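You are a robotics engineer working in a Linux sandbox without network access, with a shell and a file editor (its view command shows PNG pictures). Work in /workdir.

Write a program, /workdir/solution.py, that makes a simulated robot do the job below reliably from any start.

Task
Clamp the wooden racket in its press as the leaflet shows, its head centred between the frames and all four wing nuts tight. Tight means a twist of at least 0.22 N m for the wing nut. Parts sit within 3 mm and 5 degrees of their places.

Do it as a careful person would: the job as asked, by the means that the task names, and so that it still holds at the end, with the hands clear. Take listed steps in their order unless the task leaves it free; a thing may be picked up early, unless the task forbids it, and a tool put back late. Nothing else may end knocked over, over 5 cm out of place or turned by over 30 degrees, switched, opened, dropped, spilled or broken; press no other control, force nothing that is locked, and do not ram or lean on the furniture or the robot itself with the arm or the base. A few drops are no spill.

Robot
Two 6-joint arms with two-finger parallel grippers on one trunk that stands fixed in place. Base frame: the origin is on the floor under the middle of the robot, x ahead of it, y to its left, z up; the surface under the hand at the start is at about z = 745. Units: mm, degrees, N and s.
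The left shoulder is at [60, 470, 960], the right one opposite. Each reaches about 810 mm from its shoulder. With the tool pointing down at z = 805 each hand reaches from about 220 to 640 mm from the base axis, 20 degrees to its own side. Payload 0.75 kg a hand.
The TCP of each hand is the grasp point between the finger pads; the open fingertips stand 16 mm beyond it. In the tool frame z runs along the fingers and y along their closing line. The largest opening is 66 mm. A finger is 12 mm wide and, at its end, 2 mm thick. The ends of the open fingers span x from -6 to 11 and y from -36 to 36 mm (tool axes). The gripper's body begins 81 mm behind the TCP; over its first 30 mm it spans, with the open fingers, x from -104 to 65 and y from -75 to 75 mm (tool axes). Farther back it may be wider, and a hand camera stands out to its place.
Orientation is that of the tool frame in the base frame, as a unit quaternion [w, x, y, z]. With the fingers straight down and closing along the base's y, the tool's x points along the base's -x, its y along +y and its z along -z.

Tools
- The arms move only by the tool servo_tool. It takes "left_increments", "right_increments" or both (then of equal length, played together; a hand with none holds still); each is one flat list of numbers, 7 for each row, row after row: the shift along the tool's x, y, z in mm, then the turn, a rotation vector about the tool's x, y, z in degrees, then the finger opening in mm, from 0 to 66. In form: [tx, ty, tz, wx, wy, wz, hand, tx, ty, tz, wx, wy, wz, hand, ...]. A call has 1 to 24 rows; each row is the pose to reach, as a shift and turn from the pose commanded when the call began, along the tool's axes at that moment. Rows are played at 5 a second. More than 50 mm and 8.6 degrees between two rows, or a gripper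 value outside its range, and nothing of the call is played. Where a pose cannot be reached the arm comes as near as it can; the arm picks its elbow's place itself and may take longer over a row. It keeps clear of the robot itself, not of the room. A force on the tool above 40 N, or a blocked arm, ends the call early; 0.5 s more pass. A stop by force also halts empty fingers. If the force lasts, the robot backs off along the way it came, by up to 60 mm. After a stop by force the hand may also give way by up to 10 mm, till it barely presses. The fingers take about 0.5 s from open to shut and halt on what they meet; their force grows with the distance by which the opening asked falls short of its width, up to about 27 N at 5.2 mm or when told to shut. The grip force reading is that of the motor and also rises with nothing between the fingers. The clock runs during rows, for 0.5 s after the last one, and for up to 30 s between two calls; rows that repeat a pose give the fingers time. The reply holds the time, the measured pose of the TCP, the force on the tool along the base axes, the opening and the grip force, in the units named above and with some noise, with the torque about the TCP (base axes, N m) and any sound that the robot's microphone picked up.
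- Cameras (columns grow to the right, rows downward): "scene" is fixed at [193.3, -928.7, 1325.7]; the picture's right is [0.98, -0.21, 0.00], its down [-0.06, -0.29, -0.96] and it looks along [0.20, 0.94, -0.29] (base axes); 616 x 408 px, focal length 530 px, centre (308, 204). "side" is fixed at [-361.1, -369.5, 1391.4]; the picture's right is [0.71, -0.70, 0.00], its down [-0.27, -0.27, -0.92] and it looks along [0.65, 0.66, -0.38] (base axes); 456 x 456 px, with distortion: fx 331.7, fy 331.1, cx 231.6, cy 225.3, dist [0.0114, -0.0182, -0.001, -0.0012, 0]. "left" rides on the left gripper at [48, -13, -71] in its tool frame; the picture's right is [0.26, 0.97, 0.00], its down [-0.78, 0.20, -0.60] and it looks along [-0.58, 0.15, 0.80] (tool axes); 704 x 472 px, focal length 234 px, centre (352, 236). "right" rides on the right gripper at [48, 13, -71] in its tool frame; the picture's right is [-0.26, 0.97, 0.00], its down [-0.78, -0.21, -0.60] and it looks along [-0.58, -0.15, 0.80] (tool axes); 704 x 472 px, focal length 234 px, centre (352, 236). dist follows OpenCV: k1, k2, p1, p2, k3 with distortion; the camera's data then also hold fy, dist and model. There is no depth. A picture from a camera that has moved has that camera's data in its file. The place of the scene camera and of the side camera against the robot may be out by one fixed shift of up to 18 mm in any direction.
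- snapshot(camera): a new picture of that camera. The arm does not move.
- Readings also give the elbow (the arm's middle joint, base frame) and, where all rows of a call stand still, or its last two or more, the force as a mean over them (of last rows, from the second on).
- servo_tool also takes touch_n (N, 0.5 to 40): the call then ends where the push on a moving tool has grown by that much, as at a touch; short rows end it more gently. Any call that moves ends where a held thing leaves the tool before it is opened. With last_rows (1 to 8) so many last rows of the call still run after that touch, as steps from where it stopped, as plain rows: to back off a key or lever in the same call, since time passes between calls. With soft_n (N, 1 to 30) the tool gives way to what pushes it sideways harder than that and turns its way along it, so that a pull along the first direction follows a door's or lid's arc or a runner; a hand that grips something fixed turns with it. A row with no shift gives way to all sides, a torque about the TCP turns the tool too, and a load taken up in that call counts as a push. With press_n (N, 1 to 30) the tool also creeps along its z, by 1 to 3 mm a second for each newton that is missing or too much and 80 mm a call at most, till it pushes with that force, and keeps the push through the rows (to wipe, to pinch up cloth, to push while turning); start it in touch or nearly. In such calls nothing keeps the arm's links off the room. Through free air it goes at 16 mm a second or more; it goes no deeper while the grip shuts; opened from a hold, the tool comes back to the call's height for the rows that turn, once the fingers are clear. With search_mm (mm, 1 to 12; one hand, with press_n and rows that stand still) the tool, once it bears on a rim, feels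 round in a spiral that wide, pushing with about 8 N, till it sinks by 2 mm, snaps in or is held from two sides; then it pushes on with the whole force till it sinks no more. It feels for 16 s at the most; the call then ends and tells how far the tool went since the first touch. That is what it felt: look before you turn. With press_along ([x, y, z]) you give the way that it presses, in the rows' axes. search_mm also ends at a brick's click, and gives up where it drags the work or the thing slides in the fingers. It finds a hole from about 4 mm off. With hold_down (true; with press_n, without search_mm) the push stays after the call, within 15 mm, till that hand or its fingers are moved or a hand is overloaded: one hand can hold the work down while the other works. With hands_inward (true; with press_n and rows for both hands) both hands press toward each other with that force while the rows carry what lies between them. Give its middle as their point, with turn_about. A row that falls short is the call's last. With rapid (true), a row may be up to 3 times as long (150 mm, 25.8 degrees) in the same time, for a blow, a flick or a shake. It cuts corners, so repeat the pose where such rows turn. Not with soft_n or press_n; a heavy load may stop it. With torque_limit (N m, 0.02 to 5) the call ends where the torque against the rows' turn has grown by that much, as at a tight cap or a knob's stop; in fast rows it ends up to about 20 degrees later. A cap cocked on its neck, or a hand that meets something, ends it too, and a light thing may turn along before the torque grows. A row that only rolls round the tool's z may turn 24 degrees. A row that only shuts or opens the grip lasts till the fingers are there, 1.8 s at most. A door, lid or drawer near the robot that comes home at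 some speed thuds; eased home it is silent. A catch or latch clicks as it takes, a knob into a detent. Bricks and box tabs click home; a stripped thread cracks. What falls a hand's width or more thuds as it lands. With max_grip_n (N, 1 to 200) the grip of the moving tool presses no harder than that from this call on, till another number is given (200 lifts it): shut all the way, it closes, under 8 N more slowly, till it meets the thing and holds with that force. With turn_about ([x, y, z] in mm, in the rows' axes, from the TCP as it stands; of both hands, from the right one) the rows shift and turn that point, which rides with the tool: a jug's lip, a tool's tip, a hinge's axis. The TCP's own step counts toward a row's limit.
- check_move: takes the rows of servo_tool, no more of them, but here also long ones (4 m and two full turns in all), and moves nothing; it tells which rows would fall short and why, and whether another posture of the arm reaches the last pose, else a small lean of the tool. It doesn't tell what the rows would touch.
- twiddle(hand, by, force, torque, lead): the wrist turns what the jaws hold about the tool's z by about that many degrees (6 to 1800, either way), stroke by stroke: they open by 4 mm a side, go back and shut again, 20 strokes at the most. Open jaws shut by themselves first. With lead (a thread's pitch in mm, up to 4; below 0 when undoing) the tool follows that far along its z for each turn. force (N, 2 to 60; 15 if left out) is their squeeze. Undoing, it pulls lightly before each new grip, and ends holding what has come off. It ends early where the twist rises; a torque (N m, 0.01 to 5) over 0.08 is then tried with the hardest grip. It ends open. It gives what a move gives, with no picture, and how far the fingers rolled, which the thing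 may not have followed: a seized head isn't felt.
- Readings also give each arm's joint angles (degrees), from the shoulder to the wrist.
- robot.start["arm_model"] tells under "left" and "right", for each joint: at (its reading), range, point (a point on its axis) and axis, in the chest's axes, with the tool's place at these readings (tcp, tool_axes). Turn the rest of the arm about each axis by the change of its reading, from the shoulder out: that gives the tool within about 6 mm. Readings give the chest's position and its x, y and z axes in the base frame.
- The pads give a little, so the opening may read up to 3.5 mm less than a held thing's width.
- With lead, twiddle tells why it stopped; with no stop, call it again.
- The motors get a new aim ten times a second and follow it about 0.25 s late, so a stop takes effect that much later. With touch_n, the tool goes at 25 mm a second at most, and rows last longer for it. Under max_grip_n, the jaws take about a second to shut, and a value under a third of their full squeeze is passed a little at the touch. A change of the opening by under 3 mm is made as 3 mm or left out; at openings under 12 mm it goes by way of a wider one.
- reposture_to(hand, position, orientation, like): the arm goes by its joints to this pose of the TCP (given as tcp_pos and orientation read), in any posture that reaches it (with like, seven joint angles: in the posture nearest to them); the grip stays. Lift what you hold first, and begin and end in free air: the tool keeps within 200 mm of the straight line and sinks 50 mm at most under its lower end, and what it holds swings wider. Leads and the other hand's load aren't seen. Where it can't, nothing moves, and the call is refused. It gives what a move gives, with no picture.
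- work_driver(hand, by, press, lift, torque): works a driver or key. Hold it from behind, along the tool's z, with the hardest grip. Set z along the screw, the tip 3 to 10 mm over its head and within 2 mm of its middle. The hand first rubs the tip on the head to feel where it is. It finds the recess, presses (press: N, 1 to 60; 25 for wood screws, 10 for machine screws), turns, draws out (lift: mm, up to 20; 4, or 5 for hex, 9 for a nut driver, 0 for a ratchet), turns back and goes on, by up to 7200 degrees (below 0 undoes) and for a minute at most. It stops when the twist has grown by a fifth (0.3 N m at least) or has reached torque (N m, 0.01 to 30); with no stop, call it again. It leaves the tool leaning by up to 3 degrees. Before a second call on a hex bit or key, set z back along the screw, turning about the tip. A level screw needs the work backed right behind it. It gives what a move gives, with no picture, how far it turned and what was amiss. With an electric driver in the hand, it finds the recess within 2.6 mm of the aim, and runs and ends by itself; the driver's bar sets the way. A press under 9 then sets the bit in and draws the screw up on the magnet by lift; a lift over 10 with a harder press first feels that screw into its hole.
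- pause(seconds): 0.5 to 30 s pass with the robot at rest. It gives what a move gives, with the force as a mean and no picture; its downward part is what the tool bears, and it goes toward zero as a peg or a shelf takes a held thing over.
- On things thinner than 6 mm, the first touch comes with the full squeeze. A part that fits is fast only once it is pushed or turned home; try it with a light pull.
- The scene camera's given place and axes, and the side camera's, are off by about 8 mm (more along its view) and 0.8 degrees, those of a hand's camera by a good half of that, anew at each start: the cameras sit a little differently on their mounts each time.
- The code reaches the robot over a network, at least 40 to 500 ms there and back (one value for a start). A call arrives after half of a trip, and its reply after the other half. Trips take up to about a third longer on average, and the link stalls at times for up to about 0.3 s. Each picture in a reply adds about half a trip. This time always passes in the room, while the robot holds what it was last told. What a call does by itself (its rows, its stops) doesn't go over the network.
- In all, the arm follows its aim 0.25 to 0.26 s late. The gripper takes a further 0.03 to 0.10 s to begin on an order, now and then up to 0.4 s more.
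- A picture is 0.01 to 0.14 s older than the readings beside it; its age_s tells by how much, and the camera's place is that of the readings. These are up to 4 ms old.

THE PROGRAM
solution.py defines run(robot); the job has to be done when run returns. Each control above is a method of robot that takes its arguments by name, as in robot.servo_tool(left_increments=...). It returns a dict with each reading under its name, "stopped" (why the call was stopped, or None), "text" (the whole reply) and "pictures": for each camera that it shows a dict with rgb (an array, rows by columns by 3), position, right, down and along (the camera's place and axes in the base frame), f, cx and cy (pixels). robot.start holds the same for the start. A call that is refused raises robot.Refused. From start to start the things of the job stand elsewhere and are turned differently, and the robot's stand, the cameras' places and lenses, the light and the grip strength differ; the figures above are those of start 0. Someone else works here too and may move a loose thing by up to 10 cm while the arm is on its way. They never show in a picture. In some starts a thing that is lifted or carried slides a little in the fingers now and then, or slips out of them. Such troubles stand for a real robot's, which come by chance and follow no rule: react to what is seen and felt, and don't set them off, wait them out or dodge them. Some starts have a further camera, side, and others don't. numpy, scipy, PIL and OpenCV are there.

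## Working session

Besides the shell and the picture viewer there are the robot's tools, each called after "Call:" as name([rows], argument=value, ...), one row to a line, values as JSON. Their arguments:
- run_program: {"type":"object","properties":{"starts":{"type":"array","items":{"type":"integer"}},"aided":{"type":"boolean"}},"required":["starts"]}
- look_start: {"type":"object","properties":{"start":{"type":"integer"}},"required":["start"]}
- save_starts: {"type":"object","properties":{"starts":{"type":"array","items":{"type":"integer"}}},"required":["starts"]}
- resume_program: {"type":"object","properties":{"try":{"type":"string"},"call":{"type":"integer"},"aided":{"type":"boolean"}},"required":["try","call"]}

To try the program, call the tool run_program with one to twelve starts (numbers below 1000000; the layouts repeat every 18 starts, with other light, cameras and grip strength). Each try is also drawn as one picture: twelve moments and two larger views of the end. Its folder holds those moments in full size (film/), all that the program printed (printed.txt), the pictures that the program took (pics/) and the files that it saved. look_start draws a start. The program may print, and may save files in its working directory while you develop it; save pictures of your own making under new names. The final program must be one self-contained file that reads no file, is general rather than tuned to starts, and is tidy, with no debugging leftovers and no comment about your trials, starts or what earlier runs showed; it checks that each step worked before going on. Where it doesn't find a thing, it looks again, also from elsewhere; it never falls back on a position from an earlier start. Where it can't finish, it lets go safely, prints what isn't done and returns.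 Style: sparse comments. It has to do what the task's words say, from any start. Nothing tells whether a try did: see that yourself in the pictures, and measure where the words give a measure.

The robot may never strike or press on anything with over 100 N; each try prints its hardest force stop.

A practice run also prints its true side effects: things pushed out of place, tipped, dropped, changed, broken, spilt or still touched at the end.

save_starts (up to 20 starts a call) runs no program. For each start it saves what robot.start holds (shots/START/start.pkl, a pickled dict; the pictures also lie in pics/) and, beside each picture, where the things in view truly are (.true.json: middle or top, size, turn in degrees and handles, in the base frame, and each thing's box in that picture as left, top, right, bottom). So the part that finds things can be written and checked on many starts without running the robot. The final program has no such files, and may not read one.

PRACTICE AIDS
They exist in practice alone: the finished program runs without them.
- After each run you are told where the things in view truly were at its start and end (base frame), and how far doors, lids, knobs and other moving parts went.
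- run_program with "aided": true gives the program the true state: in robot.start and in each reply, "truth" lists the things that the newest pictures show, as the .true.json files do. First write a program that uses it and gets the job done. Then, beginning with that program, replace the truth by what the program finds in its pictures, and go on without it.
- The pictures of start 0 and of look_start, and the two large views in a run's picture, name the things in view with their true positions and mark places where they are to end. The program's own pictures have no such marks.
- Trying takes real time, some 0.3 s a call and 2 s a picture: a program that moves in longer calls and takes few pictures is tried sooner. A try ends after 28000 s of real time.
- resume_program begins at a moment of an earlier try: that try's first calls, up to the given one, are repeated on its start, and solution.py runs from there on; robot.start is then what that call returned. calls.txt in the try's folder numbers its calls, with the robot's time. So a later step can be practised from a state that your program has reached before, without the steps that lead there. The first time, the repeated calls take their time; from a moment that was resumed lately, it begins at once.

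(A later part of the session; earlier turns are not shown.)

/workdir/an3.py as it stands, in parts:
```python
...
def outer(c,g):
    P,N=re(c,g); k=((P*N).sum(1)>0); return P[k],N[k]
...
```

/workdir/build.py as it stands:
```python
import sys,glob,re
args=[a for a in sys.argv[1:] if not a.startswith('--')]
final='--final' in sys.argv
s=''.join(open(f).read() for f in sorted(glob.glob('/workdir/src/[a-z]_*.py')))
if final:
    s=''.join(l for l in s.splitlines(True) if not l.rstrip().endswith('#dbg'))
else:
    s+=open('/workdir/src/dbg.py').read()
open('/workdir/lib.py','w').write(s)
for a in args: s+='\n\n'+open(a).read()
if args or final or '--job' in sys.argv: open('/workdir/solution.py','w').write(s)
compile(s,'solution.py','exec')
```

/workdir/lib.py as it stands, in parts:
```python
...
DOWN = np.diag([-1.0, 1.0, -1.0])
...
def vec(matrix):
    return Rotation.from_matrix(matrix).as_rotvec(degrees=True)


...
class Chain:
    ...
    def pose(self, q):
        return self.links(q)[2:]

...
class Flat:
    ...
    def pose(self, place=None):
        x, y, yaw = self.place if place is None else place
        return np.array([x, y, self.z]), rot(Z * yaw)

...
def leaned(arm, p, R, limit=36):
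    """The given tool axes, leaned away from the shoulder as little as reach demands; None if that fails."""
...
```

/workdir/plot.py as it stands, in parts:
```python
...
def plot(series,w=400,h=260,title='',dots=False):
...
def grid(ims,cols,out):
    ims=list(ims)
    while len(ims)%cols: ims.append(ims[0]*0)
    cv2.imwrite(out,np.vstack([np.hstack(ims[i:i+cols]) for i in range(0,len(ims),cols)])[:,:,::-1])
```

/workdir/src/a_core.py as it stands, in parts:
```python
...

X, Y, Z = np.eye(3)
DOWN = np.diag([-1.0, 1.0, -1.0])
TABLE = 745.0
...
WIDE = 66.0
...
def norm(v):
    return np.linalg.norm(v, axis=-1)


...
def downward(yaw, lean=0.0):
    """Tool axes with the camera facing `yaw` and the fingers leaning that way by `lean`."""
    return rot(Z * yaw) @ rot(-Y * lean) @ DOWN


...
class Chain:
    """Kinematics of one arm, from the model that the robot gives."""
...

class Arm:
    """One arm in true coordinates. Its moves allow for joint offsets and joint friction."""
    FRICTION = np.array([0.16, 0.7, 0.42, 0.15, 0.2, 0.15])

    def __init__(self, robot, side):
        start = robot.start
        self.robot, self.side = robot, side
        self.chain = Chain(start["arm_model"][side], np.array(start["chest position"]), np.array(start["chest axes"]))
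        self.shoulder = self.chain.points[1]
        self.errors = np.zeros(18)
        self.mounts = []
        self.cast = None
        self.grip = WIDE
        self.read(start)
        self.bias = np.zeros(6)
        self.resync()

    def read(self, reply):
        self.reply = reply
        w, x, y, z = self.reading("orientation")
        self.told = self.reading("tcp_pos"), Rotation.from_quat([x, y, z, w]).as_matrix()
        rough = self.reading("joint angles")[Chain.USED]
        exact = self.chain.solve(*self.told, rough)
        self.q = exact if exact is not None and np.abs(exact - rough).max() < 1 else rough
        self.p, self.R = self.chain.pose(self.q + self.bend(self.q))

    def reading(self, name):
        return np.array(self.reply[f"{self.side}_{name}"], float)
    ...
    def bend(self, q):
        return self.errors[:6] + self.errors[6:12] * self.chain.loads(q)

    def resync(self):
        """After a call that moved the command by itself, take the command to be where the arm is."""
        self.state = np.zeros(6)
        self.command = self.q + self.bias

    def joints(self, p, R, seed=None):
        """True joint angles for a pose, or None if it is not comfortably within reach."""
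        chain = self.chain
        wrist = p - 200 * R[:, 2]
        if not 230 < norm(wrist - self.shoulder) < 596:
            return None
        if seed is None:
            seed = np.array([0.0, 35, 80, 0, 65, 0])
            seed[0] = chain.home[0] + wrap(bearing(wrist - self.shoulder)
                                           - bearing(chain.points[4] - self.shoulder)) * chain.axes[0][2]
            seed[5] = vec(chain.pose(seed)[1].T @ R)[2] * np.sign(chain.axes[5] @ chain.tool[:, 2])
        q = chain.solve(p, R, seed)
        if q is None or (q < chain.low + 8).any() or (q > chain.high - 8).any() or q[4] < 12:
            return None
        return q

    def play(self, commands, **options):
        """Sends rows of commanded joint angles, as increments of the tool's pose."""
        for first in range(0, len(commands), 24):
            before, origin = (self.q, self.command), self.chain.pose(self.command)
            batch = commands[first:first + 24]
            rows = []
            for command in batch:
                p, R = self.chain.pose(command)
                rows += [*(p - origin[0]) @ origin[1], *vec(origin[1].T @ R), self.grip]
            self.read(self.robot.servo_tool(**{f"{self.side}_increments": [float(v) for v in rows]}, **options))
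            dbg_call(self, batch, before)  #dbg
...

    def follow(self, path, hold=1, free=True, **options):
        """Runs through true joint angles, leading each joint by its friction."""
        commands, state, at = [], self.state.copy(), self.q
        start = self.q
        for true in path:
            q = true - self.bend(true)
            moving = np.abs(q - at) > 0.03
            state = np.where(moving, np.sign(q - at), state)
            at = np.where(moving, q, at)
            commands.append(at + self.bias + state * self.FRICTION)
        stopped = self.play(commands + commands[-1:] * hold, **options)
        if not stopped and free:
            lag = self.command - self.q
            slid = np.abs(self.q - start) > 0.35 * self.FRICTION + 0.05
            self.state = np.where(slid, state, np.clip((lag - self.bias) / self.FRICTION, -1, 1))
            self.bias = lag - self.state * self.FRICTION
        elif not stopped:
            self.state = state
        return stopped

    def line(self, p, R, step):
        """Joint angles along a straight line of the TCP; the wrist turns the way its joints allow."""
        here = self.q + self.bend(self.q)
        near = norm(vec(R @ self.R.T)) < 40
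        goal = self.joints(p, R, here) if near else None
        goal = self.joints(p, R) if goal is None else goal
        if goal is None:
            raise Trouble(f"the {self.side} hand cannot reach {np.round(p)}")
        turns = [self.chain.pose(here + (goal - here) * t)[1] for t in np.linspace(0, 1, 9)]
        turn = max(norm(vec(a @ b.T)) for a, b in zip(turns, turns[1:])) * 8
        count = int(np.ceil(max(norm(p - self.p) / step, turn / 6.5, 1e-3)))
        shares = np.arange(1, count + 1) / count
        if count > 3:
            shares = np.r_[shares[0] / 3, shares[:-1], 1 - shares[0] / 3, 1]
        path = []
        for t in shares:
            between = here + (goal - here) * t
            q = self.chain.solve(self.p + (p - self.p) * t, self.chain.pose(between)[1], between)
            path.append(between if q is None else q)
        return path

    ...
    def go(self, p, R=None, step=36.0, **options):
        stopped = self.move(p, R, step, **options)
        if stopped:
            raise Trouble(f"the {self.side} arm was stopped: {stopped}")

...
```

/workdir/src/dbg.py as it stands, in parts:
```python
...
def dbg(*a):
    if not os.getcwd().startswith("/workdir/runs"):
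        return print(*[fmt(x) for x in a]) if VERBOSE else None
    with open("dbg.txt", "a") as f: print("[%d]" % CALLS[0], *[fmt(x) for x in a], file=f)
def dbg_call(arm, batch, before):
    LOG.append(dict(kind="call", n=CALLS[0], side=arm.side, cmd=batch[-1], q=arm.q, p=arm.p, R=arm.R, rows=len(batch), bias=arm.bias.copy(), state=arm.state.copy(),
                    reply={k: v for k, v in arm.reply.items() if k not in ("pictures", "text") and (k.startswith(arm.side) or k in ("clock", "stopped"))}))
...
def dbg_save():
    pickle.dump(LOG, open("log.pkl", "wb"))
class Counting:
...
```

```bash
cd /workdir && ls runs runs/005_start0 runs/005_start0/pics | head -80; cat t1.py; cat shots/0/pics/*left.true.json | head -c 3000
```

```text
runs:
002_start0
003_start0
004_start0
004_start1
004_start3
005_start0
005_start1
005_start6
006_start0

runs/005_start0:
calls.txt
film
film.png
log.pkl
pics
printed.txt
solution.py

runs/005_start0/pics:
000_left.json
000_left.png
000_right.json
000_right.png
000_scene.json
000_scene.png
000_side.json
000_side.png
003_right.json
003_right.png
006_right.json
006_right.png
008_right.json
008_right.png
011_right.json
011_right.png
013_right.json
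013_right.png
016_right.json
016_right.png
018_right.json
018_right.png
022_left.json
022_left.png
024_left.json
024_left.png
027_left.json
027_left.png
029_left.json
029_left.png
032_left.json
032_left.png
034_left.json
034_left.png
037_left.json
037_left.png
039_left.json
039_left.png
061_left.json
061_left.png
085_left.json
085_left.png
108_left.json
108_left.png
131_left.json
131_left.png
def run(robot):
    robot=Counting(robot)
    try:
        print(os.getcwd(), os.path.exists('/workdir/NOTES.md'))
        L,Rr=Arm(robot,'left'),Arm(robot,'right')
        board,frame=Board(),Frame()
        park(L)
        t=time.time()
        for shot,place in search(Rr,board,[(300,-110)],np.arange(-90,90,4.)):
            if teach(Rr,board,shot,place): break
        park(Rr)
        for shot,place in search(L,frame,[(380,260)],np.arange(-180,180,4.)):
            if teach(L,frame,shot,place,[(board,-60)]): break
        dbg('time',time.time()-t,L.reply['clock'])
        for k in range(4):
            S=frame.to_world(Frame.STUDS[k]+Z*46)
            R=downward(0); p=S+Z*45
            R=leaned(L,p,R)
            travel(L,p,R)
            for dz in (0,-8,-8,-4):
                p=p+Z*dz; out=[]
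                for i in range(4):
                    L.go(p,R); out.append(L.p-p)
                dbg(k,dz,*out)
            sh=L.look(); keep=frame.place.copy(); frame.track([sh]); frame.place=keep
            dbg(sh.tool()[0]-L.p)
    finally: dbg_save()
{"time_s": 0.0, "things": [{"name": "studded press frame", "centre": [531.0, 320.0, 768.0], "size": [266.0, 226.0, 46.0], "yaw": -90.0, "tilt": 0, "foot_top_z": [745.0, 791.0], "box": [306, 160, 462, 275]}, {"name": "wooden racket", "centre": [381.0, 436.0, 756.0], "size": [667.0, 202.0, 30.0], "yaw": -90.0, "tilt": 1, "foot_top_z": [735.0, 776.0], "box": [261, 104, 652, 229]}, {"name": "top press frame", "centre": [630.0, 680.0, 759.0], "size": [266.0, 226.0, 28.0], "yaw": -89.0, "tilt": 0, "foot_top_z": [745.0, 773.0], "box": [457, 240, 592, 310]}, {"name": "black spacer", "centre": [511.0, 23.0, 750.0], "size": [18.0, 18.0, 10.0], "yaw": -54.0, "tilt": 0, "foot_top_z": [745.0, 754.0]}, {"name": "steel washer", "centre": [376.0, 42.0, 763.0], "size": [22.0, 22.0, 3.0], "yaw": 87.0, "tilt": 0, "foot_top_z": [762.0, 765.0], "box": [214, 94, 230, 111]}, {"name": "black spacer", "centre": [328.0, 27.0, 759.0], "size": [18.0, 18.0, 10.0], "yaw": 45.0, "tilt": 0, "foot_top_z": [754.0, 763.0], "box": [199, 52, 216, 68]}, {"name": "steel washer", "centre": [372.0, -14.0, 763.0], "size": [22.0, 22.0, 3.0], "yaw": 87.0, "tilt": 0, "foot_top_z": [762.0, 765.0], "box": [173, 82, 190, 100]}, {"name": "black spacer", "centre": [505.0, -34.0, 750.0], "size": [18.0, 18.0, 10.0], "yaw": -88.0, "tilt": 0, "foot_top_z": [745.0, 754.0], "box": [183, 166, 197, 174]}, {"name": "steel washer", "centre": [369.0, -69.0, 763.0], "size": [22.0, 22.0, 3.0], "yaw": 87.0, "tilt": 0, "foot_top_z": [762.0, 765.0], "box": [130, 70, 149, 88]}, {"name":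 "black spacer", "centre": [532.0, -111.0, 750.0], "size": [18.0, 18.0, 10.0], "yaw": -14.0, "tilt": 0, "foot_top_z": [745.0, 754.0], "box": [142, 172, 156, 178]}, {"name": "steel washer", "centre": [366.0, -125.0, 763.0], "size": [22.0, 22.0, 3.0], "yaw": 87.0, "tilt": 0, "foot_top_z": [762.0, 765.0], "box": [85, 57, 105, 77]}, {"name": "wing nut", "centre": [433.0, 39.0, 764.0], "size": [36.0, 14.0, 20.0], "yaw": 177.0, "tilt": 0, "foot_top_z": [754.0, 774.0], "box": [219, 130, 231, 154]}, {"name": "wing nut", "centre": [430.0, -17.0, 764.0], "size": [36.0, 14.0, 20.0], "yaw": 177.0, "tilt": 0, "foot_top_z": [754.0, 774.0], "box": [181, 120, 195, 145]}, {"name": "wing nut", "centre": [427.0, -73.0, 764.0], "size": [36.0, 14.0, 20.0], "yaw": 177.0, "tilt": 0, "foot_top_z": [754.0, 774.0], "box": [141, 110, 158, 135]}, {"name": "wing nut", "centre": [443.0, -137.0, 761.0], "size": [36.0, 14.0, 20.0], "yaw": -76.0, "tilt": 90, "foot_top_z": [754.0, 768.0], "box": [95, 116, 121, 131]}, {"name": "fittings board", "centre": [371.0, -41.0, 753.0], "size": [225.0, 190.0, 17.0], "yaw": -93.0, "tilt": 0, "foot_top_z": [745.0, 762.0], "box": [59, 0, 246, 165]}]}
```

View /workdir/start0/pics/000_scene.png

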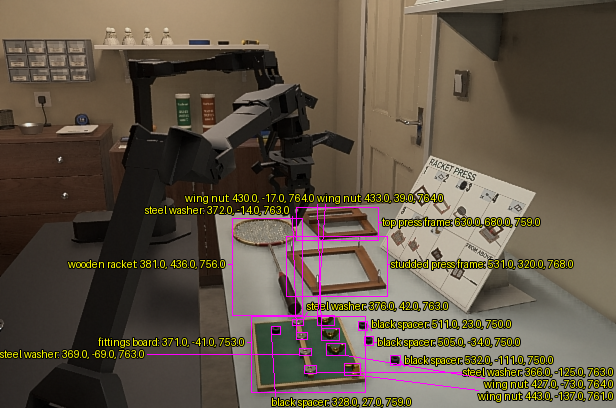

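```bash
cd /workdir && cat t_off1.py; cat mont.py; cat plot.py | head -40; cat vis0.py | head -30; cat runs/005_start0/calls.txt | head -5
```

```text
from lib import *
import lib,json,glob
from vis0 import truth
class Fake:
    def __init__(s,st): s.start=st
for s in range(18):
    st=pickle.load(open(f'shots/{s}/start.pkl','rb'));T=truth(s)
    sh={k:Shot(Arm(Fake(st),k),st['pictures'][k]) for k in ('left','right')}
    lib.dbg=lambda *a:out.append(fmt(a[2:]))
    out=[];Board().candidates([sh['right']],np.arange(-90,90,4.));Frame().candidates([sh['left']],np.arange(-180,180,4.))
    print(s,[(*map(int,T[n][0]['centre'][:2]),int(T[n][0]['yaw']+90)) for n in('fittings board','studded press frame','top press frame')],*out)
import sys
from PIL import Image, ImageDraw
def mont(files,out,cols,scale=1.0,labels=None):
    ims=[Image.open(f).convert('RGB') if isinstance(f,str) else f for f in files]
    ims=[i.resize((int(i.width*scale),int(i.height*scale)),Image.LANCZOS) for i in ims]
    w=max(i.width for i in ims);h=max(i.height for i in ims)
    rows=(len(ims)+cols-1)//cols
    M=Image.new('RGB',(w*cols,h*rows))
    for k,i in enumerate(ims):
        M.paste(i,((k%cols)*w,(k//cols)*h))
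        ImageDraw.Draw(M).text(((k%cols)*w+3,(k//cols)*h+3),str(labels[k] if labels else k),fill=(255,255,0))
    M.save(out)
if __name__=='__main__':
    mont(sys.argv[4:],sys.argv[1],int(sys.argv[2]),float(sys.argv[3]),[f.split('/')[-1] for f in sys.argv[4:]])
import numpy as np,cv2
def plot(series,w=400,h=260,title='',dots=False):
    im=np.full((h,w,3),255,np.uint8)
    X=np.concatenate([np.asarray(s[0],float) for s in series]);Y=np.concatenate([np.asarray(s[1],float) for s in series])
    x0,x1,y0,y1=X.min(),X.max()+1e-6,Y.min(),Y.max()+1e-6
    cols=[(200,0,0),(0,150,0),(0,0,220),(0,0,0),(200,120,0),(150,0,150)]
    f=lambda x,y:(int(40+(w-50)*(x-x0)/(x1-x0)),int(h-20-(h-40)*(y-y0)/(y1-y0)))
    if y0<0<y1: cv2.line(im,f(x0,0),f(x1,0),(200,200,200))
    for k,(x,y) in enumerate(series):
        P=[f(a,b) for a,b in zip(x,y)]
        if not dots:
            for a,b in zip(P,P[1:]): cv2.line(im,a,b,cols[k%6],1,cv2.LINE_AA)
        for a in P: cv2.circle(im,a,2 if dots else 1,cols[k%6],-1)
    for t,p in (('%.2f'%y1,(0,22)),('%.2f'%y0,(0,h-20)),('%.1f'%x0,(35,h-4)),('%.1f'%x1,(w-45,h-4)),(title,(w//3,12))):
        cv2.putText(im,t,p,0,0.4,(0,0,0),1,cv2.LINE_AA)
    return im
def grid(ims,cols,out):
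    ims=list(ims)
    while len(ims)%cols: ims.append(ims[0]*0)
    cv2.imwrite(out,np.vstack([np.hstack(ims[i:i+cols]) for i in range(0,len(ims),cols)])[:,:,::-1])
from an0 import *
import cv2,json,glob
from scipy.ndimage import map_coordinates,gaussian_filter1d
def truth(s):
    best=max((json.load(open(f))['things'] for f in glob.glob(f'/workdir/shots/{s}/pics/*.true.json')),key=len)
    T={}
    for t in best:T.setdefault(t['name'],[]).append(t)
    return T
F_,CX,CY=234.5,351.5,235.5
def proj(c,C,P):
    X=(P-c)@C; z=np.maximum(X[...,2:3],1)
    return X[...,:2]/z*F_+[CX,CY]
def ring_edges(c,g,step=4):
    a,a2,ai,ai2,bi,bi2,h=g; P=[];N=[]
    for sg,poly in ((1,[(a,133),(-a,133),(-a2,-133),(a2,-133)]),(-1,[(ai,bi),(-ai,bi),(-ai2,-bi2),(ai2,-bi2)])):
        for k in range(4):
            A,B=np.array(poly[k],float),np.array(poly[(k+1)%4],float); m=((52,62,40,62),(38,48,26,48))[sg<0][k]
            t=np.linspace(.04,.96,m)[:,None]; d=(B-A)/np.linalg.norm(B-A); n=sg*np.array([d[1],-d[0],0])
            z=0 if (c[:2]-A)@n[:2]>0 else h
            P.append(np.c_[A+t*(B-A),np.full(m,z)]);N.append(np.tile(n,(m,1)))
    return np.vstack(P),np.vstack(N)
def felt_edges(c,g,step=4):
    P=[];N=[]
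    for ax in (0,1):
        for sg in (1,-1):
            t=np.arange(-(107,89)[ax]+4,(107,89)[ax]-3,step); n=np.zeros(3);n[ax]=sg
            p=np.zeros((len(t),3));p[:,ax]=sg*g[ax];p[:,1-ax]=t;p[:,2]=9
            P.append(p);N.append(np.tile(n,(len(t),1)))
    return np.vstack(P),np.vstack(N)
def measure(rgb,c,C,P,N,w,kind):
1 2.4 s servo_tool
2 3.8 s servo_tool
3 3.9 s snapshot
4 7.1 s servo_tool
5 7.1 s snapshot
```

```bash
cd /workdir && python3 - <<'E'
import re
s=open('src/a_core.py').read()
a=s.index('class Arm:'); b=s.index('    def read(self, reply):')
s=s[:a]+'''class Arm:
    """One arm in true coordinates. Its moves allow for joint offsets, sag and joint friction."""
    FRICTION = np.array([0.16, 0.68, 0.42, 0.15, 0.2, 0.15])
    SLIGHT = np.array([0.025, 0.035, 0.04, 0.07, 0.07, 0.25])

    def __init__(self, robot, side):
        start = robot.start
        self.robot, self.side = robot, side
        self.chain = Chain(start["arm_model"][side], np.array(start["chest position"]), np.array(start["chest axes"]))
        self.shoulder = self.chain.points[1]
        self.errors = np.zeros(18)
        self.mounts = []
        self.cast = None
        self.grip = WIDE
        self.lag = np.c_[np.zeros(6), self.FRICTION]
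        self.doubt = np.array([np.diag([1.0, (0.2 * band) ** 2]) for band in self.FRICTION])
        self.read(start)
        self.command = self.q

'''+s[b:]
a=s.index('    def resync(self):'); b=s.index('    def joints(self')
s=s[:a]+s[b:]
s=s.replace('''                self.resync()
                return self.reply["stopped"]''','''                self.resync()
                return self.reply["stopped"]''')
a=s.index('    def follow(self'); b=s.index('    def line(self')
s=s[:a]+'''    def resync(self):
        """After a call that moved the command by itself, take the command to be where the arm is."""
        self.command = self.q + self.lag[:, 0]
        self.doubt[:, 0, 0] += self.FRICTION ** 2

    def follow(self, path, hold=1, free=True, **options):
        """Runs through true joint angles, leading each joint by its sag and friction."""
        commands, command, at, start, way = [], self.command, self.q, self.q, np.zeros(6)
        for true in path:
            q = true - self.bend(true)
            moving = np.abs(q - at) > self.SLIGHT
            way, at = np.where(moving, np.sign(q - at), way), np.where(moving, q, at)
            command = np.where(moving, q + self.lag[:, 0] + way * self.lag[:, 1], command)
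            commands.append(command)
        stopped = self.play(commands + commands[-1:] * hold, **options)
        self.doubt[:, 0, 0] += (self.FRICTION * (0.04 + 0.015 * norm((self.q - start)[1:5]))) ** 2
        self.doubt[:, 1, 1] += (self.FRICTION * (0.02 + 0.003 * norm((self.q - start)[1:5]))) ** 2
        if free and hold and not stopped:
            self.learn(way)
        return stopped

    def learn(self, way):
        """Kalman update of each joint's sag and friction from how far it trails its command."""
        for joint in np.flatnonzero(way):
            h, doubt = np.array([1, way[joint]]), self.doubt[joint]
            gain = doubt @ h / (h @ doubt @ h + (0.02 + 0.06 * self.FRICTION[joint]) ** 2)
            self.lag[joint] += gain * (self.command[joint] - self.q[joint] - h @ self.lag[joint])
            doubt -= np.outer(gain, h @ doubt)
        self.lag[:, 1] = np.clip(self.lag[:, 1], 0.3 * self.FRICTION, 2 * self.FRICTION)

'''+s[b:]
s=s.replace('''        shares = np.arange(1, count + 1) / count
        if count > 3:
            shares = np.r_[shares[0] / 3, shares[:-1], 1 - shares[0] / 3, 1]
''','''        shares = np.arange(1, count + 1) / count
        shares = np.r_[shares[0] * 0.4, shares[:-1], 1 - shares[0] * np.array([0.3, 0.1, 0])]
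''')
s=s.replace("X, Y, Z = np.eye(3)\n","cv2.setNumThreads(1)\n\nX, Y, Z = np.eye(3)\n")
open('src/a_core.py','w').write(s)
s=open('src/dbg.py').read()
s=s.replace("bias=arm.bias.copy(), state=arm.state.copy(),","lag=arm.lag.copy(),")
open('src/dbg.py','w').write(s)
E
cat > t3.py <<'E'
def run(robot):
    robot=Counting(robot)
    try:
        L=Arm(robot,'left'); rng=np.random.default_rng(0)
        for base in ([360,400,900],[570,250,900],[330,50,900]):
            R=downward(0); R=leaned(L,np.array(base,float),R)
            for k in range(5):
                p=base+rng.uniform(-15,15,3)
                L.go(p+Z*40,R); out=[]
                for i in range(5):
                    L.go(p,R); out.append(L.p-p)
                d=[]
                for dz in (3,9):
                    L.go(p-Z*dz,R,step=2); d.append(L.p-p+Z*dz)
                dbg(*[np.round(o,1) for o in out],'|',*[np.round(o,1) for o in d])
            dbg(L.lag.T)
    finally: dbg_save()
E
python3 build.py t3.py
```

```text
(no output)
```

Call:
run_program(starts=[0,1])

```text
start 0: the program ran to its end; ended at 210 s after 120 calls; force stops 0; side effects: none; picture: runs/007_start0/film.png
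truly, at the start (base frame, mm): studded press frame middle [531.0, 320.0, 768.0], turned -90.0 degrees; wooden racket middle [381.0, 436.0, 756.0], turned -90.0 degrees; top press frame middle [630.0, 680.0, 759.0], turned -89.0 degrees; black spacer middle [511.0, 23.0, 750.0], turned -54.0 degrees; steel washer middle [376.0, 42.0, 763.0], turned 87.0 degrees; black spacer middle [328.0, 27.0, 759.0], turned 45.0 degrees; steel washer middle [372.0, -14.0, 763.0], turned 87.0 degrees; black spacer middle [505.0, -34.0, 750.0], turned -88.0 degrees; steel washer middle [369.0, -69.0, 763.0], turned 87.0 degrees; black spacer middle [532.0, -111.0, 750.0], turned -14.0 degrees; steel washer middle [366.0, -125.0, 763.0], turned 87.0 degrees; wing nut middle [433.0, 39.0, 764.0], turned 177.0 degrees; wing nut middle [430.0, -17.0, 764.0], turned 177.0 degrees; wing nut middle [427.0, -73.0, 764.0], turned 177.0 degrees; wing nut middle [443.0, -137.0, 761.0], turned -76.0 degrees; fittings board middle [371.0, -41.0, 753.0], turned -93.0 degrees
truly, at the end (base frame, mm): studded press frame middle [531.0, 320.0, 768.0], turned -90.0 degrees; wooden racket middle [381.0, 436.0, 756.0], turned -90.0 degrees; top press frame middle [630.0, 680.0, 759.0], turned -89.0 degrees; black spacer middle [511.0, 23.0, 750.0], turned -54.0 degrees; steel washer middle [376.0, 42.0, 763.0], turned 87.0 degrees; black spacer middle [328.0, 27.0, 759.0], turned 45.0 degrees; steel washer middle [372.0, -14.0, 763.0], turned 87.0 degrees; black spacer middle [505.0, -34.0, 750.0], turned -88.0 degrees; steel washer middle [369.0, -69.0, 763.0], turned 87.0 degrees; black spacer middle [532.0, -111.0, 750.0], turned -14.0 degrees; steel washer middle [366.0, -125.0, 763.0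], turned 87.0 degrees; wing nut middle [433.0, 39.0, 764.0], turned 177.0 degrees; wing nut middle [430.0, -17.0, 764.0], turned 177.0 degrees; wing nut middle [427.0, -73.0, 764.0], turned 177.0 degrees; wing nut middle [443.0, -137.0, 761.0], turned -76.0 degrees; fittings board middle [371.0, -41.0, 753.0], turned -93.0 degrees

start 1: the program ran to its end; ended at 219 s after 120 calls; force stops 0; side effects: none; picture: runs/007_start1/film.png
truly, at the start (base frame, mm): studded press frame middle [535.0, 168.0, 768.0], turned -89.0 degrees; wooden racket middle [382.0, 280.0, 756.0], turned -89.0 degrees; top press frame middle [700.0, 502.0, 759.0], turned -101.0 degrees; black spacer middle [319.0, -149.0, 759.0], turned -166.0 degrees; steel washer middle [376.0, -111.0, 763.0], turned 90.0 degrees; black spacer middle [500.0, -238.0, 750.0], turned 159.0 degrees; steel washer middle [376.0, -167.0, 763.0], turned 90.0 degrees; black spacer middle [316.0, -223.0, 759.0], turned 90.0 degrees; steel washer middle [376.0, -223.0, 763.0], turned 90.0 degrees; black spacer middle [333.0, -286.0, 759.0], turned 111.0 degrees; steel washer middle [376.0, -279.0, 763.0], turned 90.0 degrees; wing nut middle [434.0, -111.0, 764.0], turned -180.0 degrees; wing nut middle [434.0, -167.0, 764.0], turned 180.0 degrees; wing nut middle [442.0, -215.0, 761.0], turned 171.0 degrees; wing nut middle [434.0, -279.0, 764.0], turned 180.0 degrees; fittings board middle [376.0, -195.0, 753.0], turned -90.0 degrees
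truly, at the end (base frame, mm): studded press frame middle [535.0, 168.0, 768.0], turned -89.0 degrees; wooden racket middle [382.0, 280.0, 756.0], turned -89.0 degrees; top press frame middle [700.0, 502.0, 759.0], turned -101.0 degrees; black spacer middle [319.0, -149.0, 759.0], turned -166.0 degrees; steel washer middle [376.0, -111.0, 763.0], turned 90.0 degrees; black spacer middle [500.0, -238.0, 750.0], turned 159.0 degrees; steel washer middle [376.0, -167.0, 763.0], turned 90.0 degrees; black spacer middle [316.0, -223.0, 759.0], turned 90.0 degrees; steel washer middle [376.0, -223.0, 763.0], turned 90.0 degrees; black spacer middle [333.0, -286.0, 759.0], turned 111.0 degrees; steel washer middle [376.0, -279.0, 763.0], turned 90.0 degrees; wing nut middle [434.0, -111.0, 764.0], turned -180.0 degrees; wing nut middle [434.0, -167.0, 764.0], turned 180.0 degrees; wing nut middle [442.0, -215.0, 761.0], turned 171.0 degrees; wing nut middle [434.0, -279.0, 764.0], turned 180.0 degrees; fittings board middle [376.0, -195.0, 753.0], turned -90.0 degrees
```

```bash
cd /workdir && for s in 0 1; do grep -v TEXT runs/007_start$s/dbg.txt | sed 's/  */ /g;s/\[ /[/g;s/ \]/]/g;s/0\././g'; done; grep TEXT runs/007_start0/dbg.txt | head -3
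```

```text
[8] [.2 -1. .9] [-.7 -.3 -1.3] [-.1 -.5 1.3] [1.2 -.8 1.1] [-.1 -.4 .3] | [-.6 -.1 .9] [-.4 -.1 .2]
[16] [.9 -.9 -.5] [-1.1 .4 .5] [1.1 . 1.6] [-.3 -.2 .5] [-.6 .2 -.2] | [. -.3 -.1] [-.4 -.2 .5]
[24] [-1.4 -.5 -.1] [1.1 -1.3 .2] [.3 -1.2 -.8] [-.7 .2 -.8] [.2 . .3] | [-.2 .1 .3] [.2 -1.2 .6]
[32] [.9 . .8] [-.6 .4 -.7] [-.8 -.6 -.8] [-.2 .4 -.8] [-.6 -.3 .2] | [-1.1 -.4 .] [.1 -.3 .1]
[40] [1.1 -.1 .2] [.3 -.2 -.1] [-1.1 .7 .2] [-1.2 -.2 .2] [-.7 .9 .5] | [.6 .7 .1] [.2 .7 .3]
[40] [[.23 -.12 -.13 -.67 .02 .59]
 [.19 .59 .39 .15 .16 .21]]
[48] [-1.9 .1 -2.6] [2.5 1. 1.] [-.2 .2 .2] [-.2 .2 .5] [. . 1.2] | [. -.1 -.6] [.5 . .5]
[56] [-.7 -.1 2.5] [-1.5 .1 -2.] [.9 .1 2.3] [1. .4 -.8] [-.4 .6 -3.3] | [-.3 .4 .1] [1.1 -.4 -.]
[64] [1.1 .4 4.8] [-.2 .6 -.8] [-.6 .2 -.5] [-.3 -. .2] [-. -. -1.4] | [-.2 .3 -.3] [-.1 .3 1.6]
[72] [.1 -.2 -1.7] [-.9 -. -1.9] [-1.1 1. -.5] [-.7 -. .7] [-.3 -.2 .2] | [-.4 -.3 -3.5] [.1 -.3 .3]
[80] [-1.2 .6 -.] [-.9 -.9 -.2] [1.1 -1.2 -.6] [-.6 .6 -3.4] [.4 .3 -.7] | [-. .6 .4] [-1.8 -1.4 .2]
[80] [[-.03 -1.13 .91 -.36 -.51 .09]
 [.15 .79 .18 .13 .21 .23]]
[88] [-6.8 -5.4 1.7] [-2.1 -1.2 -1.2] [.5 .3 -1.5] [-1.5 -1.9 1.8] [.3 .4 -2.1] | [-.4 -.4 1.1] [. .2 1.9]
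[96] [2.2 -1.9 6.7] [-.3 -1. 1.1] [1.3 -1.2 1.9] [-.2 1.1 -2.4] [-. -1.9 3.9] | [.9 -1.5 1.5] [.4 -.5 -.4]
[104] [-.7 -1.4 -.9] [1.3 -2.1 3.3] [.4 -.1 -.] [-.1 -.3 -.2] [-.4 -.3 -.5] | [. . 1.9] [.4 .3 1.9]
[112] [-.8 -3.6 2.4] [1.6 .5 1.1] [.2 -1.9 2.] [-1.1 .2 .] [.1 .3 .1] | [-.2 .4 .8] [-.3 .6 -.9]
[120] [1.5 -2.5 -.8] [-.5 -.6 -1.1] [1.5 -3.8 3.2] [-.2 -1.2 -1.3] [-.5 1.3 .6] | [1.7 -2.4 1.4] [.2 .7 .4]
[120] [[-.1 -.76 -1.45 .27 1.52 -.25]
 [.19 .74 .3 .12 .15 .18]]
[8] [-1.1 -.7 -.7] [.5 -1.6 .9] [.4 -1. .1] [-.3 .1 -.8] [-.8 -.1 -1.6] | [-1.2 .1 -.9] [.2 -.9 -.7]
[16] [.1 -1.5 -.6] [-.1 1.2 .5] [-.1 1. -.4] [-.5 . -.4] [-.2 . -.2] | [. . -.7] [.6 -.3 .8]
[24] [-1.2 . .4] [-.7 -1.2 -.] [.2 -.8 -.3] [-.2 -.8 .4] [-.3 -.6 .4] | [-.6 -.3 -.4] [.2 -.4 .5]
[32] [-.2 -.6 .6] [-.1 -.4 -.4] [-.5 -.6 -1.2] [.1 -.1 .2] [1.2 -.1 .6] | [.4 .4 1.] [.4 -1. .5]
[40] [-.2 -.1 .7] [-.7 -.6 -1.] [-. -. -.3] [-.2 -.2 1.4] [.6 .1 1.] | [-.5 .1 -.6] [-. .1 .4]
[40] [[.09 -.01 -.21 -.78 .08 .43]
 [.08 .6 .33 .18 .13 .13]]
[48] [-.7 .6 -1.1] [2.1 -1.7 4.3] [-.1 -.7 -3.9] [-1.7 -.1 -3.2] [-1.2 .9 -1.2] | [.2 -.2 .9] [-.3 -.3 .2]
[56] [-.2 -.6 2.1] [-.3 . -2.5] [.5 -.5 -.3] [. -.5 -.8] [.1 .4 -.2] | [-.7 .2 -2.2] [.4 -.1 -.5]
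[64] [.5 -1.5 3.2] [-.9 -.7 -.8] [-.2 1. -.5] [-.1 .9 -.] [.2 -. .6] | [-.3 -.7 .7] [.5 -1. 1.9]
[72] [-.3 .3 .7] [-.4 -.1 -.1] [. -.7 -.1] [.1 .6 .6] [-.3 -.6 .9] | [.5 .4 -.] [-.4 -.1 -.5]
[80] [-.7 .6 .5] [-.4 -.5 .9] [-.1 -.5 .5] [.4 .4 .5] [.3 -.4 -2.2] | [.1 -.2 .8] [.7 . 1.5]
[80] [[.05 -.81 .31 -.49 -.26 .09]
 [.14 .87 .16 .16 .07 .14]]
[88] [.8 -1.5 1.4] [.7 -.5 -.6] [-1.3 .5 -.3] [-.3 -.2 .8] [2. .3 -.9] | [-.4 -1.4 .1] [.3 -.1 1.7]
[96] [.4 .9 1.1] [.1 .4 -1.1] [.4 -.1 .4] [.1 -.8 .3] [.2 -.9 .3] | [-1.1 2.5 -1.] [-.6 . -.3]
[104] [.8 .2 -.6] [1. -.5 -.7] [-.2 -.9 -.2] [-.4 -1. .3] [-.7 -.1 1.] | [-.2 .9 -.6] [.8 -.3 -1.8]
[112] [-.3 -1. 1.4] [-.1 1. -1.2] [-.2 1.7 -1.] [.8 -.1 1.9] [-.5 -.6 -.8] | [-.9 .4 -1.4] [-. -.2 1.2]
[120] [1.5 -.1 1.7] [-1.1 -. -2.4] [-.4 -.5 -.5] [-.3 -.7 .4] [.7 .1 .3] | [1. -.6 1.4] [.6 -.1 1.7]
[120] [[-.05 -.33 .12 .11 -.28 -.]
 [.13 .8 .34 .12 .12 .25]]
```

```bash
cd /workdir && cat > an5.py <<'E'
import pickle,numpy as np
from plot import *
np.set_printoptions(precision=2,suppress=True,linewidth=200)
L=[e for e in pickle.load(open('runs/007_start0/log.pkl','rb')) if e['kind']=='call']
cmd=np.array([e['cmd'] for e in L]);q=np.array([e['q'] for e in L])
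ims=[]
for j in range(6):
    sl=slice(80,120)
    lag=(cmd-q)[sl,j]; n=np.arange(120)[sl]
    dq=np.diff(q[:,j],prepend=0)[sl]
    ims.append(plot([(n,lag),(n,np.clip(dq,-.5,.5))],w=520,h=240,title='j%d lag(red) dq(green)'%j))
grid(ims,2,'v/a.png')
for i in range(88,104): print(i+1,L[i]['rows'],'dc',cmd[i]-cmd[i-1],'dq',q[i]-q[i-1])
E
python3 an5.py
```

```text
89 6 dc [-0.34 -4.79 -5.15  0.04  8.43 -0.52] dq [-0.24 -2.44 -3.78  0.11  7.93 -0.38]
90 5 dc [-0.07  2.94  4.45  0.   -6.75  0.  ] dq [-0.31  0.66  3.11  0.22 -6.38 -0.37]
91 5 dc [ 0.5   0.43  0.35 -0.27  0.    0.21] dq [ 0.27  0.27  0.63 -0.23 -0.36  0.33]
92 5 dc [-0.43  0.1  -0.92  0.    0.32  0.  ] dq [-0.1   0.12 -0.37 -0.1   0.19 -0.07]
93 5 dc [0.   0.05 0.85 0.25 0.1  0.  ] dq [-0.04  0.33  0.28  0.1   0.28  0.27]
94 5 dc [ 0.37 -1.92 -0.72  0.   -0.4   0.  ] dq [ 0.15 -0.5  -0.39  0.06 -0.04 -0.1 ]
95 8 dc [-0.37  2.01  1.    0.   -0.46  0.  ] dq [-0.11  0.35  0.46  0.   -0.81 -0.11]
96 8 dc [ 0.    0.45  0.59  0.   -0.78  0.  ] dq [-0.07  0.71  0.32  0.14 -0.4   0.12]
97 6 dc [ 0.32 -7.76 -3.61 -0.23  9.32  0.  ] dq [-0.14 -6.07 -2.31 -0.23  8.93 -0.07]
98 6 dc [ 0.14  3.27  5.31  0.   -7.03  0.  ] dq [ 0.39  1.57  4.67 -0.04 -7.22  0.06]
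99 5 dc [-0.45  0.   -0.86  0.    0.51  0.  ] dq [-0.14  0.   -0.83 -0.03  0.67 -0.13]
100 5 dc [-0.02  0.    0.83  0.24 -0.14  0.  ] dq [-0.04  0.03  0.6   0.   -0.22  0.19]
101 5 dc [0.   0.   0.   0.07 0.   0.  ] dq [-0.04  0.01  0.02  0.26 -0.   -0.23]
102 5 dc [ 0.35  0.    0.   -0.26  0.    0.  ] dq [ 0.03 -0.02  0.09  0.   -0.07  0.14]
103 6 dc [ 0.    0.15  0.29 -0.1  -0.44  0.  ] dq [ 0.05  0.01  0.11 -0.26 -0.15  0.12]
104 8 dc [-0.35  0.46  0.69  0.28 -1.07  0.  ] dq [-0.06  0.33  0.62 -0.   -0.96 -0.06]
```

View /workdir/v/a.png

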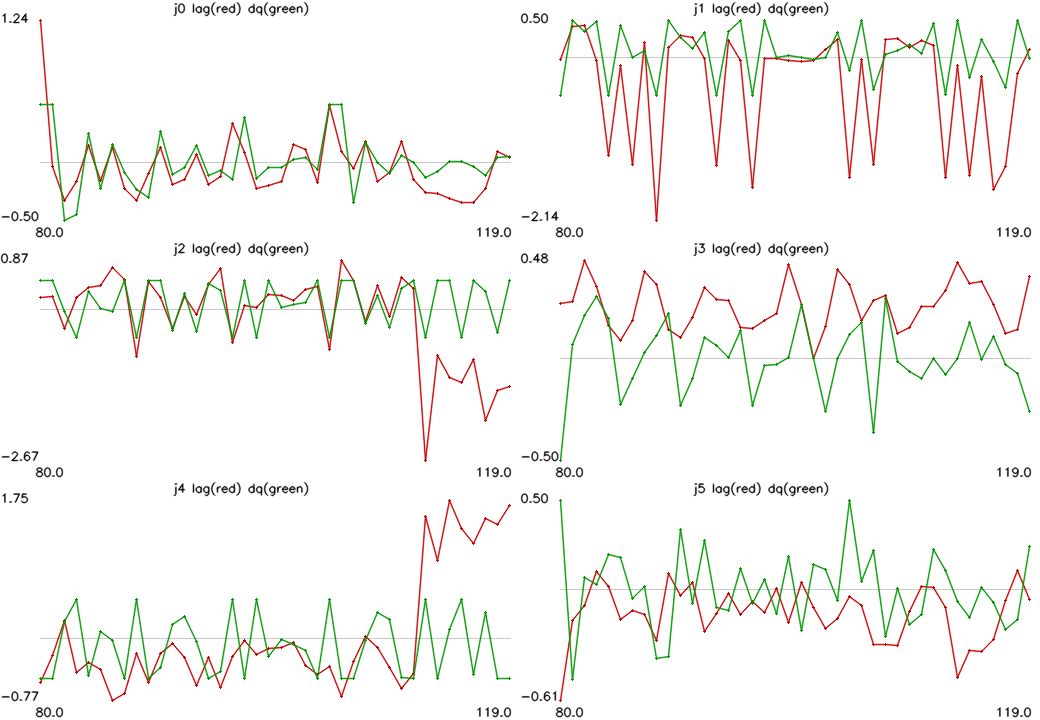

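```bash
cd /workdir && cat > an6.py <<'E'
from lib import *
L=[e for e in pickle.load(open('runs/007_start0/log.pkl','rb')) if e['kind']=='call']
st=pickle.load(open('shots/0/start.pkl','rb'))
class Fake:
    def __init__(s,st): s.start=st
A=Arm(Fake(st),'left')
print(L[99]['reply'])
D=[];E=[]
for e in L:
    r=e['reply']; q=np.array(r['left_joint angles'])[Chain.USED]
    p,R=A.chain.pose(q); w,x,y,z=r['left_orientation']
    E.append(np.r_[np.array(r['left_tcp_pos'])-p, vec(Rotation.from_quat([x,y,z,w]).as_matrix()@R.T)])
    D.append(e['q']-q)
D=np.array(D);E=np.array(E)
for sl in (slice(0,40),slice(40,80),slice(80,120)):
    print('q exact-rough',D[sl].mean(0),D[sl].std(0),' pose told-FK',E[sl].mean(0),E[sl].std(0))
for i in range(97,104): print(L[i]['reply']['left_joint angles'],L[i]['reply']['left_tcp_pos'],L[i]['reply']['left_orientation'],L[i]['cmd']-L[i-1]['cmd'])
print(st['arm_model']['left'])
E
python3 an6.py
```

```text
{'stopped': None, 'clock': 175.9, 'left_tcp_pos': [330.0, 61.6, 913.0], 'left_orientation': [0.001, -0.001, 1.0, 0.0], 'left_force': [2.0, -2.2, 2.3], 'left_ft_torque': [0.1, 0.09, -0.02], 'left_opening': 66.0, 'left_grasp_force': 0.0, 'left_joint angles': [56.6, 29.6, 0.0, 75.6, -0.1, 74.8, 56.6], 'left_elbow': [170.0, 303.0, 1190.8], "left joints allow a turn about the tool's z of": [230.0, -110.0]}
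q exact-rough [ 0.02  0.02  0.02  0.   -0.06  0.02] [0.04 0.03 0.05 0.05 0.05 0.07]  pose told-FK [ 0.   -0.11 -0.21 -0.01 -0.01 -0.  ] [0.21 0.2  0.17 0.04 0.05 0.06]
q exact-rough [ 0.01  0.02  0.01 -0.01 -0.03  0.01] [0.03 0.06 0.12 0.04 0.1  0.06]  pose told-FK [ 0.   -0.06 -0.21  0.01 -0.   -0.  ] [0.22 0.29 0.3  0.05 0.07 0.05]
q exact-rough [ 0.01  0.03  0.    0.   -0.04  0.  ] [0.04 0.04 0.07 0.05 0.07 0.05]  pose told-FK [-0.   -0.11 -0.24 -0.01 -0.   -0.  ] [0.32 0.24 0.26 0.06 0.05 0.06]
[56.7, 29.6, 0.0, 75.8, -0.1, 74.3, 56.6] [328.9, 60.3, 912.1] [0.002, 0.001, 1.0, -0.002] [ 0.14  3.27  5.31  0.   -7.03  0.  ]
[56.6, 29.6, 0.0, 74.9, -0.1, 75.1, 56.4] [330.9, 59.6, 916.3] [0.003, 0.001, 1.0, -0.003] [-0.45  0.   -0.86  0.    0.51  0.  ]
[56.6, 29.6, 0.0, 75.6, -0.1, 74.8, 56.6] [330.0, 61.6, 913.0] [0.001, -0.001, 1.0, 0.0] [-0.02  0.    0.83  0.24 -0.14  0.  ]
[56.5, 29.6, 0.0, 75.6, 0.2, 74.8, 56.5] [329.5, 61.4, 912.8] [-0.001, 0.0, 1.0, -0.001] [0.   0.   0.   0.07 0.   0.  ]
[56.5, 29.6, 0.0, 75.6, 0.2, 74.8, 56.5] [329.2, 61.4, 912.5] [-0.001, -0.001, 1.0, -0.001] [ 0.35  0.    0.   -0.26  0.    0.  ]
[56.6, 29.6, 0.0, 75.8, -0.1, 74.5, 56.7] [329.6, 61.7, 911.9] [0.001, -0.001, 1.0, 0.0] [ 0.    0.15  0.29 -0.1  -0.44  0.  ]
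[56.6, 30.0, 0.0, 76.3, -0.1, 73.7, 56.6] [330.0, 62.0, 905.9] [0.001, -0.001, 1.0, 0.0] [-0.35  0.46  0.69  0.28 -1.07  0.  ]
{'at': [39.35, 2.24, 0.0, 82.45, 0.05, 96.03, 39.17], 'range': [[-175.0, 175.0], [-104.0, 70.0], [0.0, 0.0], [2.0, 178.0], [-175.0, 175.0], [-105.0, 126.0], [-175.0, 175.0]], 'point': [[60.0, 470.0, -48.0], [60.0, 470.0, 0.0], [60.0, 470.0, 0.0], [115.1, 424.8, 297.4], [269.1, 298.6, 316.0], [346.1, 235.5, 325.2], [345.0, 236.2, 220.5]], 'axis': [[0.0, 0.0, -1.0], [0.634, 0.7733, 0.0], [0.0, 0.0, 0.0], [0.634, 0.7733, 0.0], [-0.77, 0.6313, -0.0926], [0.6341, 0.7733, -0.0008], [0.0102, -0.0073, 0.9999]], 'slides': [False, False, False, False, False, False, False], 'tcp': [344.1, 236.9, 125.5], 'tool_axes': [[-1.0, 0.0023, 0.0094], [0.0024, 1.0, 0.0073], [-0.0094, 0.0073, -0.9999]]}
```

```bash
cd /workdir && cat > t4.py <<'E'
def run(robot):
    robot=Counting(robot)
    try:
        L=Arm(robot,'left')
        L.go([500,300,860],downward(0))
        d=np.array([.03,.07,.05,.03,.04,.03])
        for sg,n in ((1,45),(-1,55),(1,45)):
            for i in range(n): L.play([L.command+sg*d])
    finally: dbg_save()
E
python3 build.py t4.py
```

```text
(no output)
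```

Call:
run_program(starts=[0])

```text
start 0: the program ran to its end; ended at 117 s after 146 calls; force stops 0; side effects: none; picture: runs/008_start0/film.png
truly, at the start (base frame, mm): studded press frame middle [531.0, 320.0, 768.0], turned -90.0 degrees; wooden racket middle [381.0, 436.0, 756.0], turned -90.0 degrees; top press frame middle [630.0, 680.0, 759.0], turned -89.0 degrees; black spacer middle [511.0, 23.0, 750.0], turned -54.0 degrees; steel washer middle [376.0, 42.0, 763.0], turned 87.0 degrees; black spacer middle [328.0, 27.0, 759.0], turned 45.0 degrees; steel washer middle [372.0, -14.0, 763.0], turned 87.0 degrees; black spacer middle [505.0, -34.0, 750.0], turned -88.0 degrees; steel washer middle [369.0, -69.0, 763.0], turned 87.0 degrees; black spacer middle [532.0, -111.0, 750.0], turned -14.0 degrees; steel washer middle [366.0, -125.0, 763.0], turned 87.0 degrees; wing nut middle [433.0, 39.0, 764.0], turned 177.0 degrees; wing nut middle [430.0, -17.0, 764.0], turned 177.0 degrees; wing nut middle [427.0, -73.0, 764.0], turned 177.0 degrees; wing nut middle [443.0, -137.0, 761.0], turned -76.0 degrees; fittings board middle [371.0, -41.0, 753.0], turned -93.0 degrees
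truly, at the end (base frame, mm): studded press frame middle [531.0, 320.0, 768.0], turned -90.0 degrees; wooden racket middle [381.0, 436.0, 756.0], turned -90.0 degrees; top press frame middle [630.0, 680.0, 759.0], turned -89.0 degrees; black spacer middle [511.0, 23.0, 750.0], turned -54.0 degrees; steel washer middle [376.0, 42.0, 763.0], turned 87.0 degrees; black spacer middle [328.0, 27.0, 759.0], turned 45.0 degrees; steel washer middle [372.0, -14.0, 763.0], turned 87.0 degrees; black spacer middle [505.0, -34.0, 750.0], turned -88.0 degrees; steel washer middle [369.0, -69.0, 763.0], turned 87.0 degrees; black spacer middle [532.0, -111.0, 750.0], turned -14.0 degrees; steel washer middle [366.0, -125.0, 763.0], turned 87.0 degrees; wing nut middle [433.0, 39.0, 764.0], turned 177.0 degrees; wing nut middle [430.0, -17.0, 764.0], turned 177.0 degrees; wing nut middle [427.0, -73.0, 764.0], turned 177.0 degrees; wing nut middle [443.0, -137.0, 761.0], turned -76.0 degrees; fittings board middle [371.0, -41.0, 753.0], turned -93.0 degrees
```

```bash
cd /workdir && cat > an5.py <<'E'
import pickle,numpy as np,sys
from plot import *
np.set_printoptions(precision=2,suppress=True,linewidth=200)
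L=[e for e in pickle.load(open(sys.argv[1]+'/log.pkl','rb')) if e['kind']=='call']
cmd=np.array([e['cmd'] for e in L]);q=np.array([e['q'] for e in L]);rq=np.array([e['reply']['left_joint angles'] for e in L])[:,[0,1,3,4,5,6]]
ims=[]
for j in range(6):
    ims.append(plot([(cmd[:,j]-cmd[0,j],q[:,j]-q[0,j]),(cmd[:,j]-cmd[0,j],rq[:,j]-q[0,j])],w=400,h=300,title='j%d q vs cmd'%j))
grid(ims,3,'v/a.png')
E
python3 an5.py runs/008_start0
```

```text
(no output)
```

View /workdir/v/a.png

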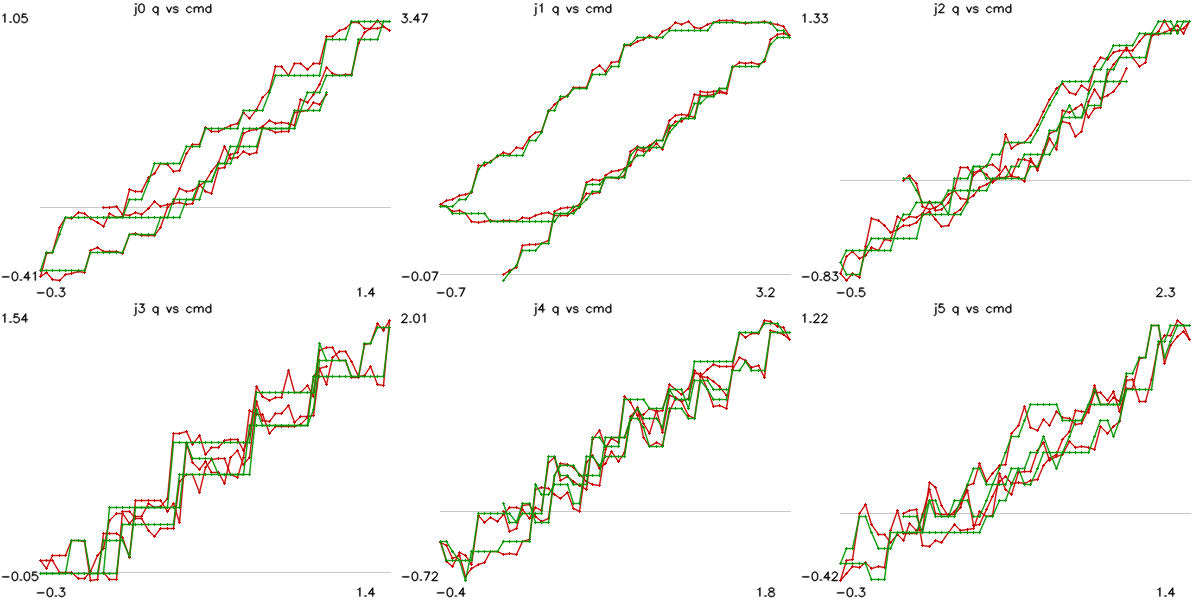

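```bash
cd /workdir && cat > an6.py <<'E'
from lib import *
from plot import *
L=[e for e in pickle.load(open('runs/008_start0/log.pkl','rb')) if e['kind']=='call']
st=pickle.load(open('shots/0/start.pkl','rb'))
class Fake:
    def __init__(s,st): s.start=st
A=Arm(Fake(st),'left')
cmd=np.array([e['cmd'] for e in L]);q=np.array([e['q'] for e in L]);rq=np.array([e['reply']['left_joint angles'] for e in L])[:,[0,1,3,4,5,6]]
n=np.arange(len(L)); ims=[]
for j in range(6): ims.append(plot([(n,(q+rq)[:,j]/2-q[0,j]),(n,cmd[:,j]-cmd[0,j])],w=600,h=220,title='j%d'%j))
P=np.array([np.r_[A.chain.pose(c)[0],vec(A.chain.pose(c)[1]@DOWN.T)] for c in cmd]);Q=np.array([np.r_[e['p'],vec(e['R']@DOWN.T)] for e in L])
for j in (3,4): ims.append(plot([(n,Q[:,j]-Q[0,j]),(n,P[:,j]-P[0,j])],w=600,h=220,title='c%d'%j))
grid(ims,2,'v/a.png'); print(q[0],cmd[0])
E
python3 an6.py
```

```text
[21.16 30.47 85.58  0.21 64.42 21.02] [20.97 30.7  85.33 -0.03 64.07 21.1 ]
```

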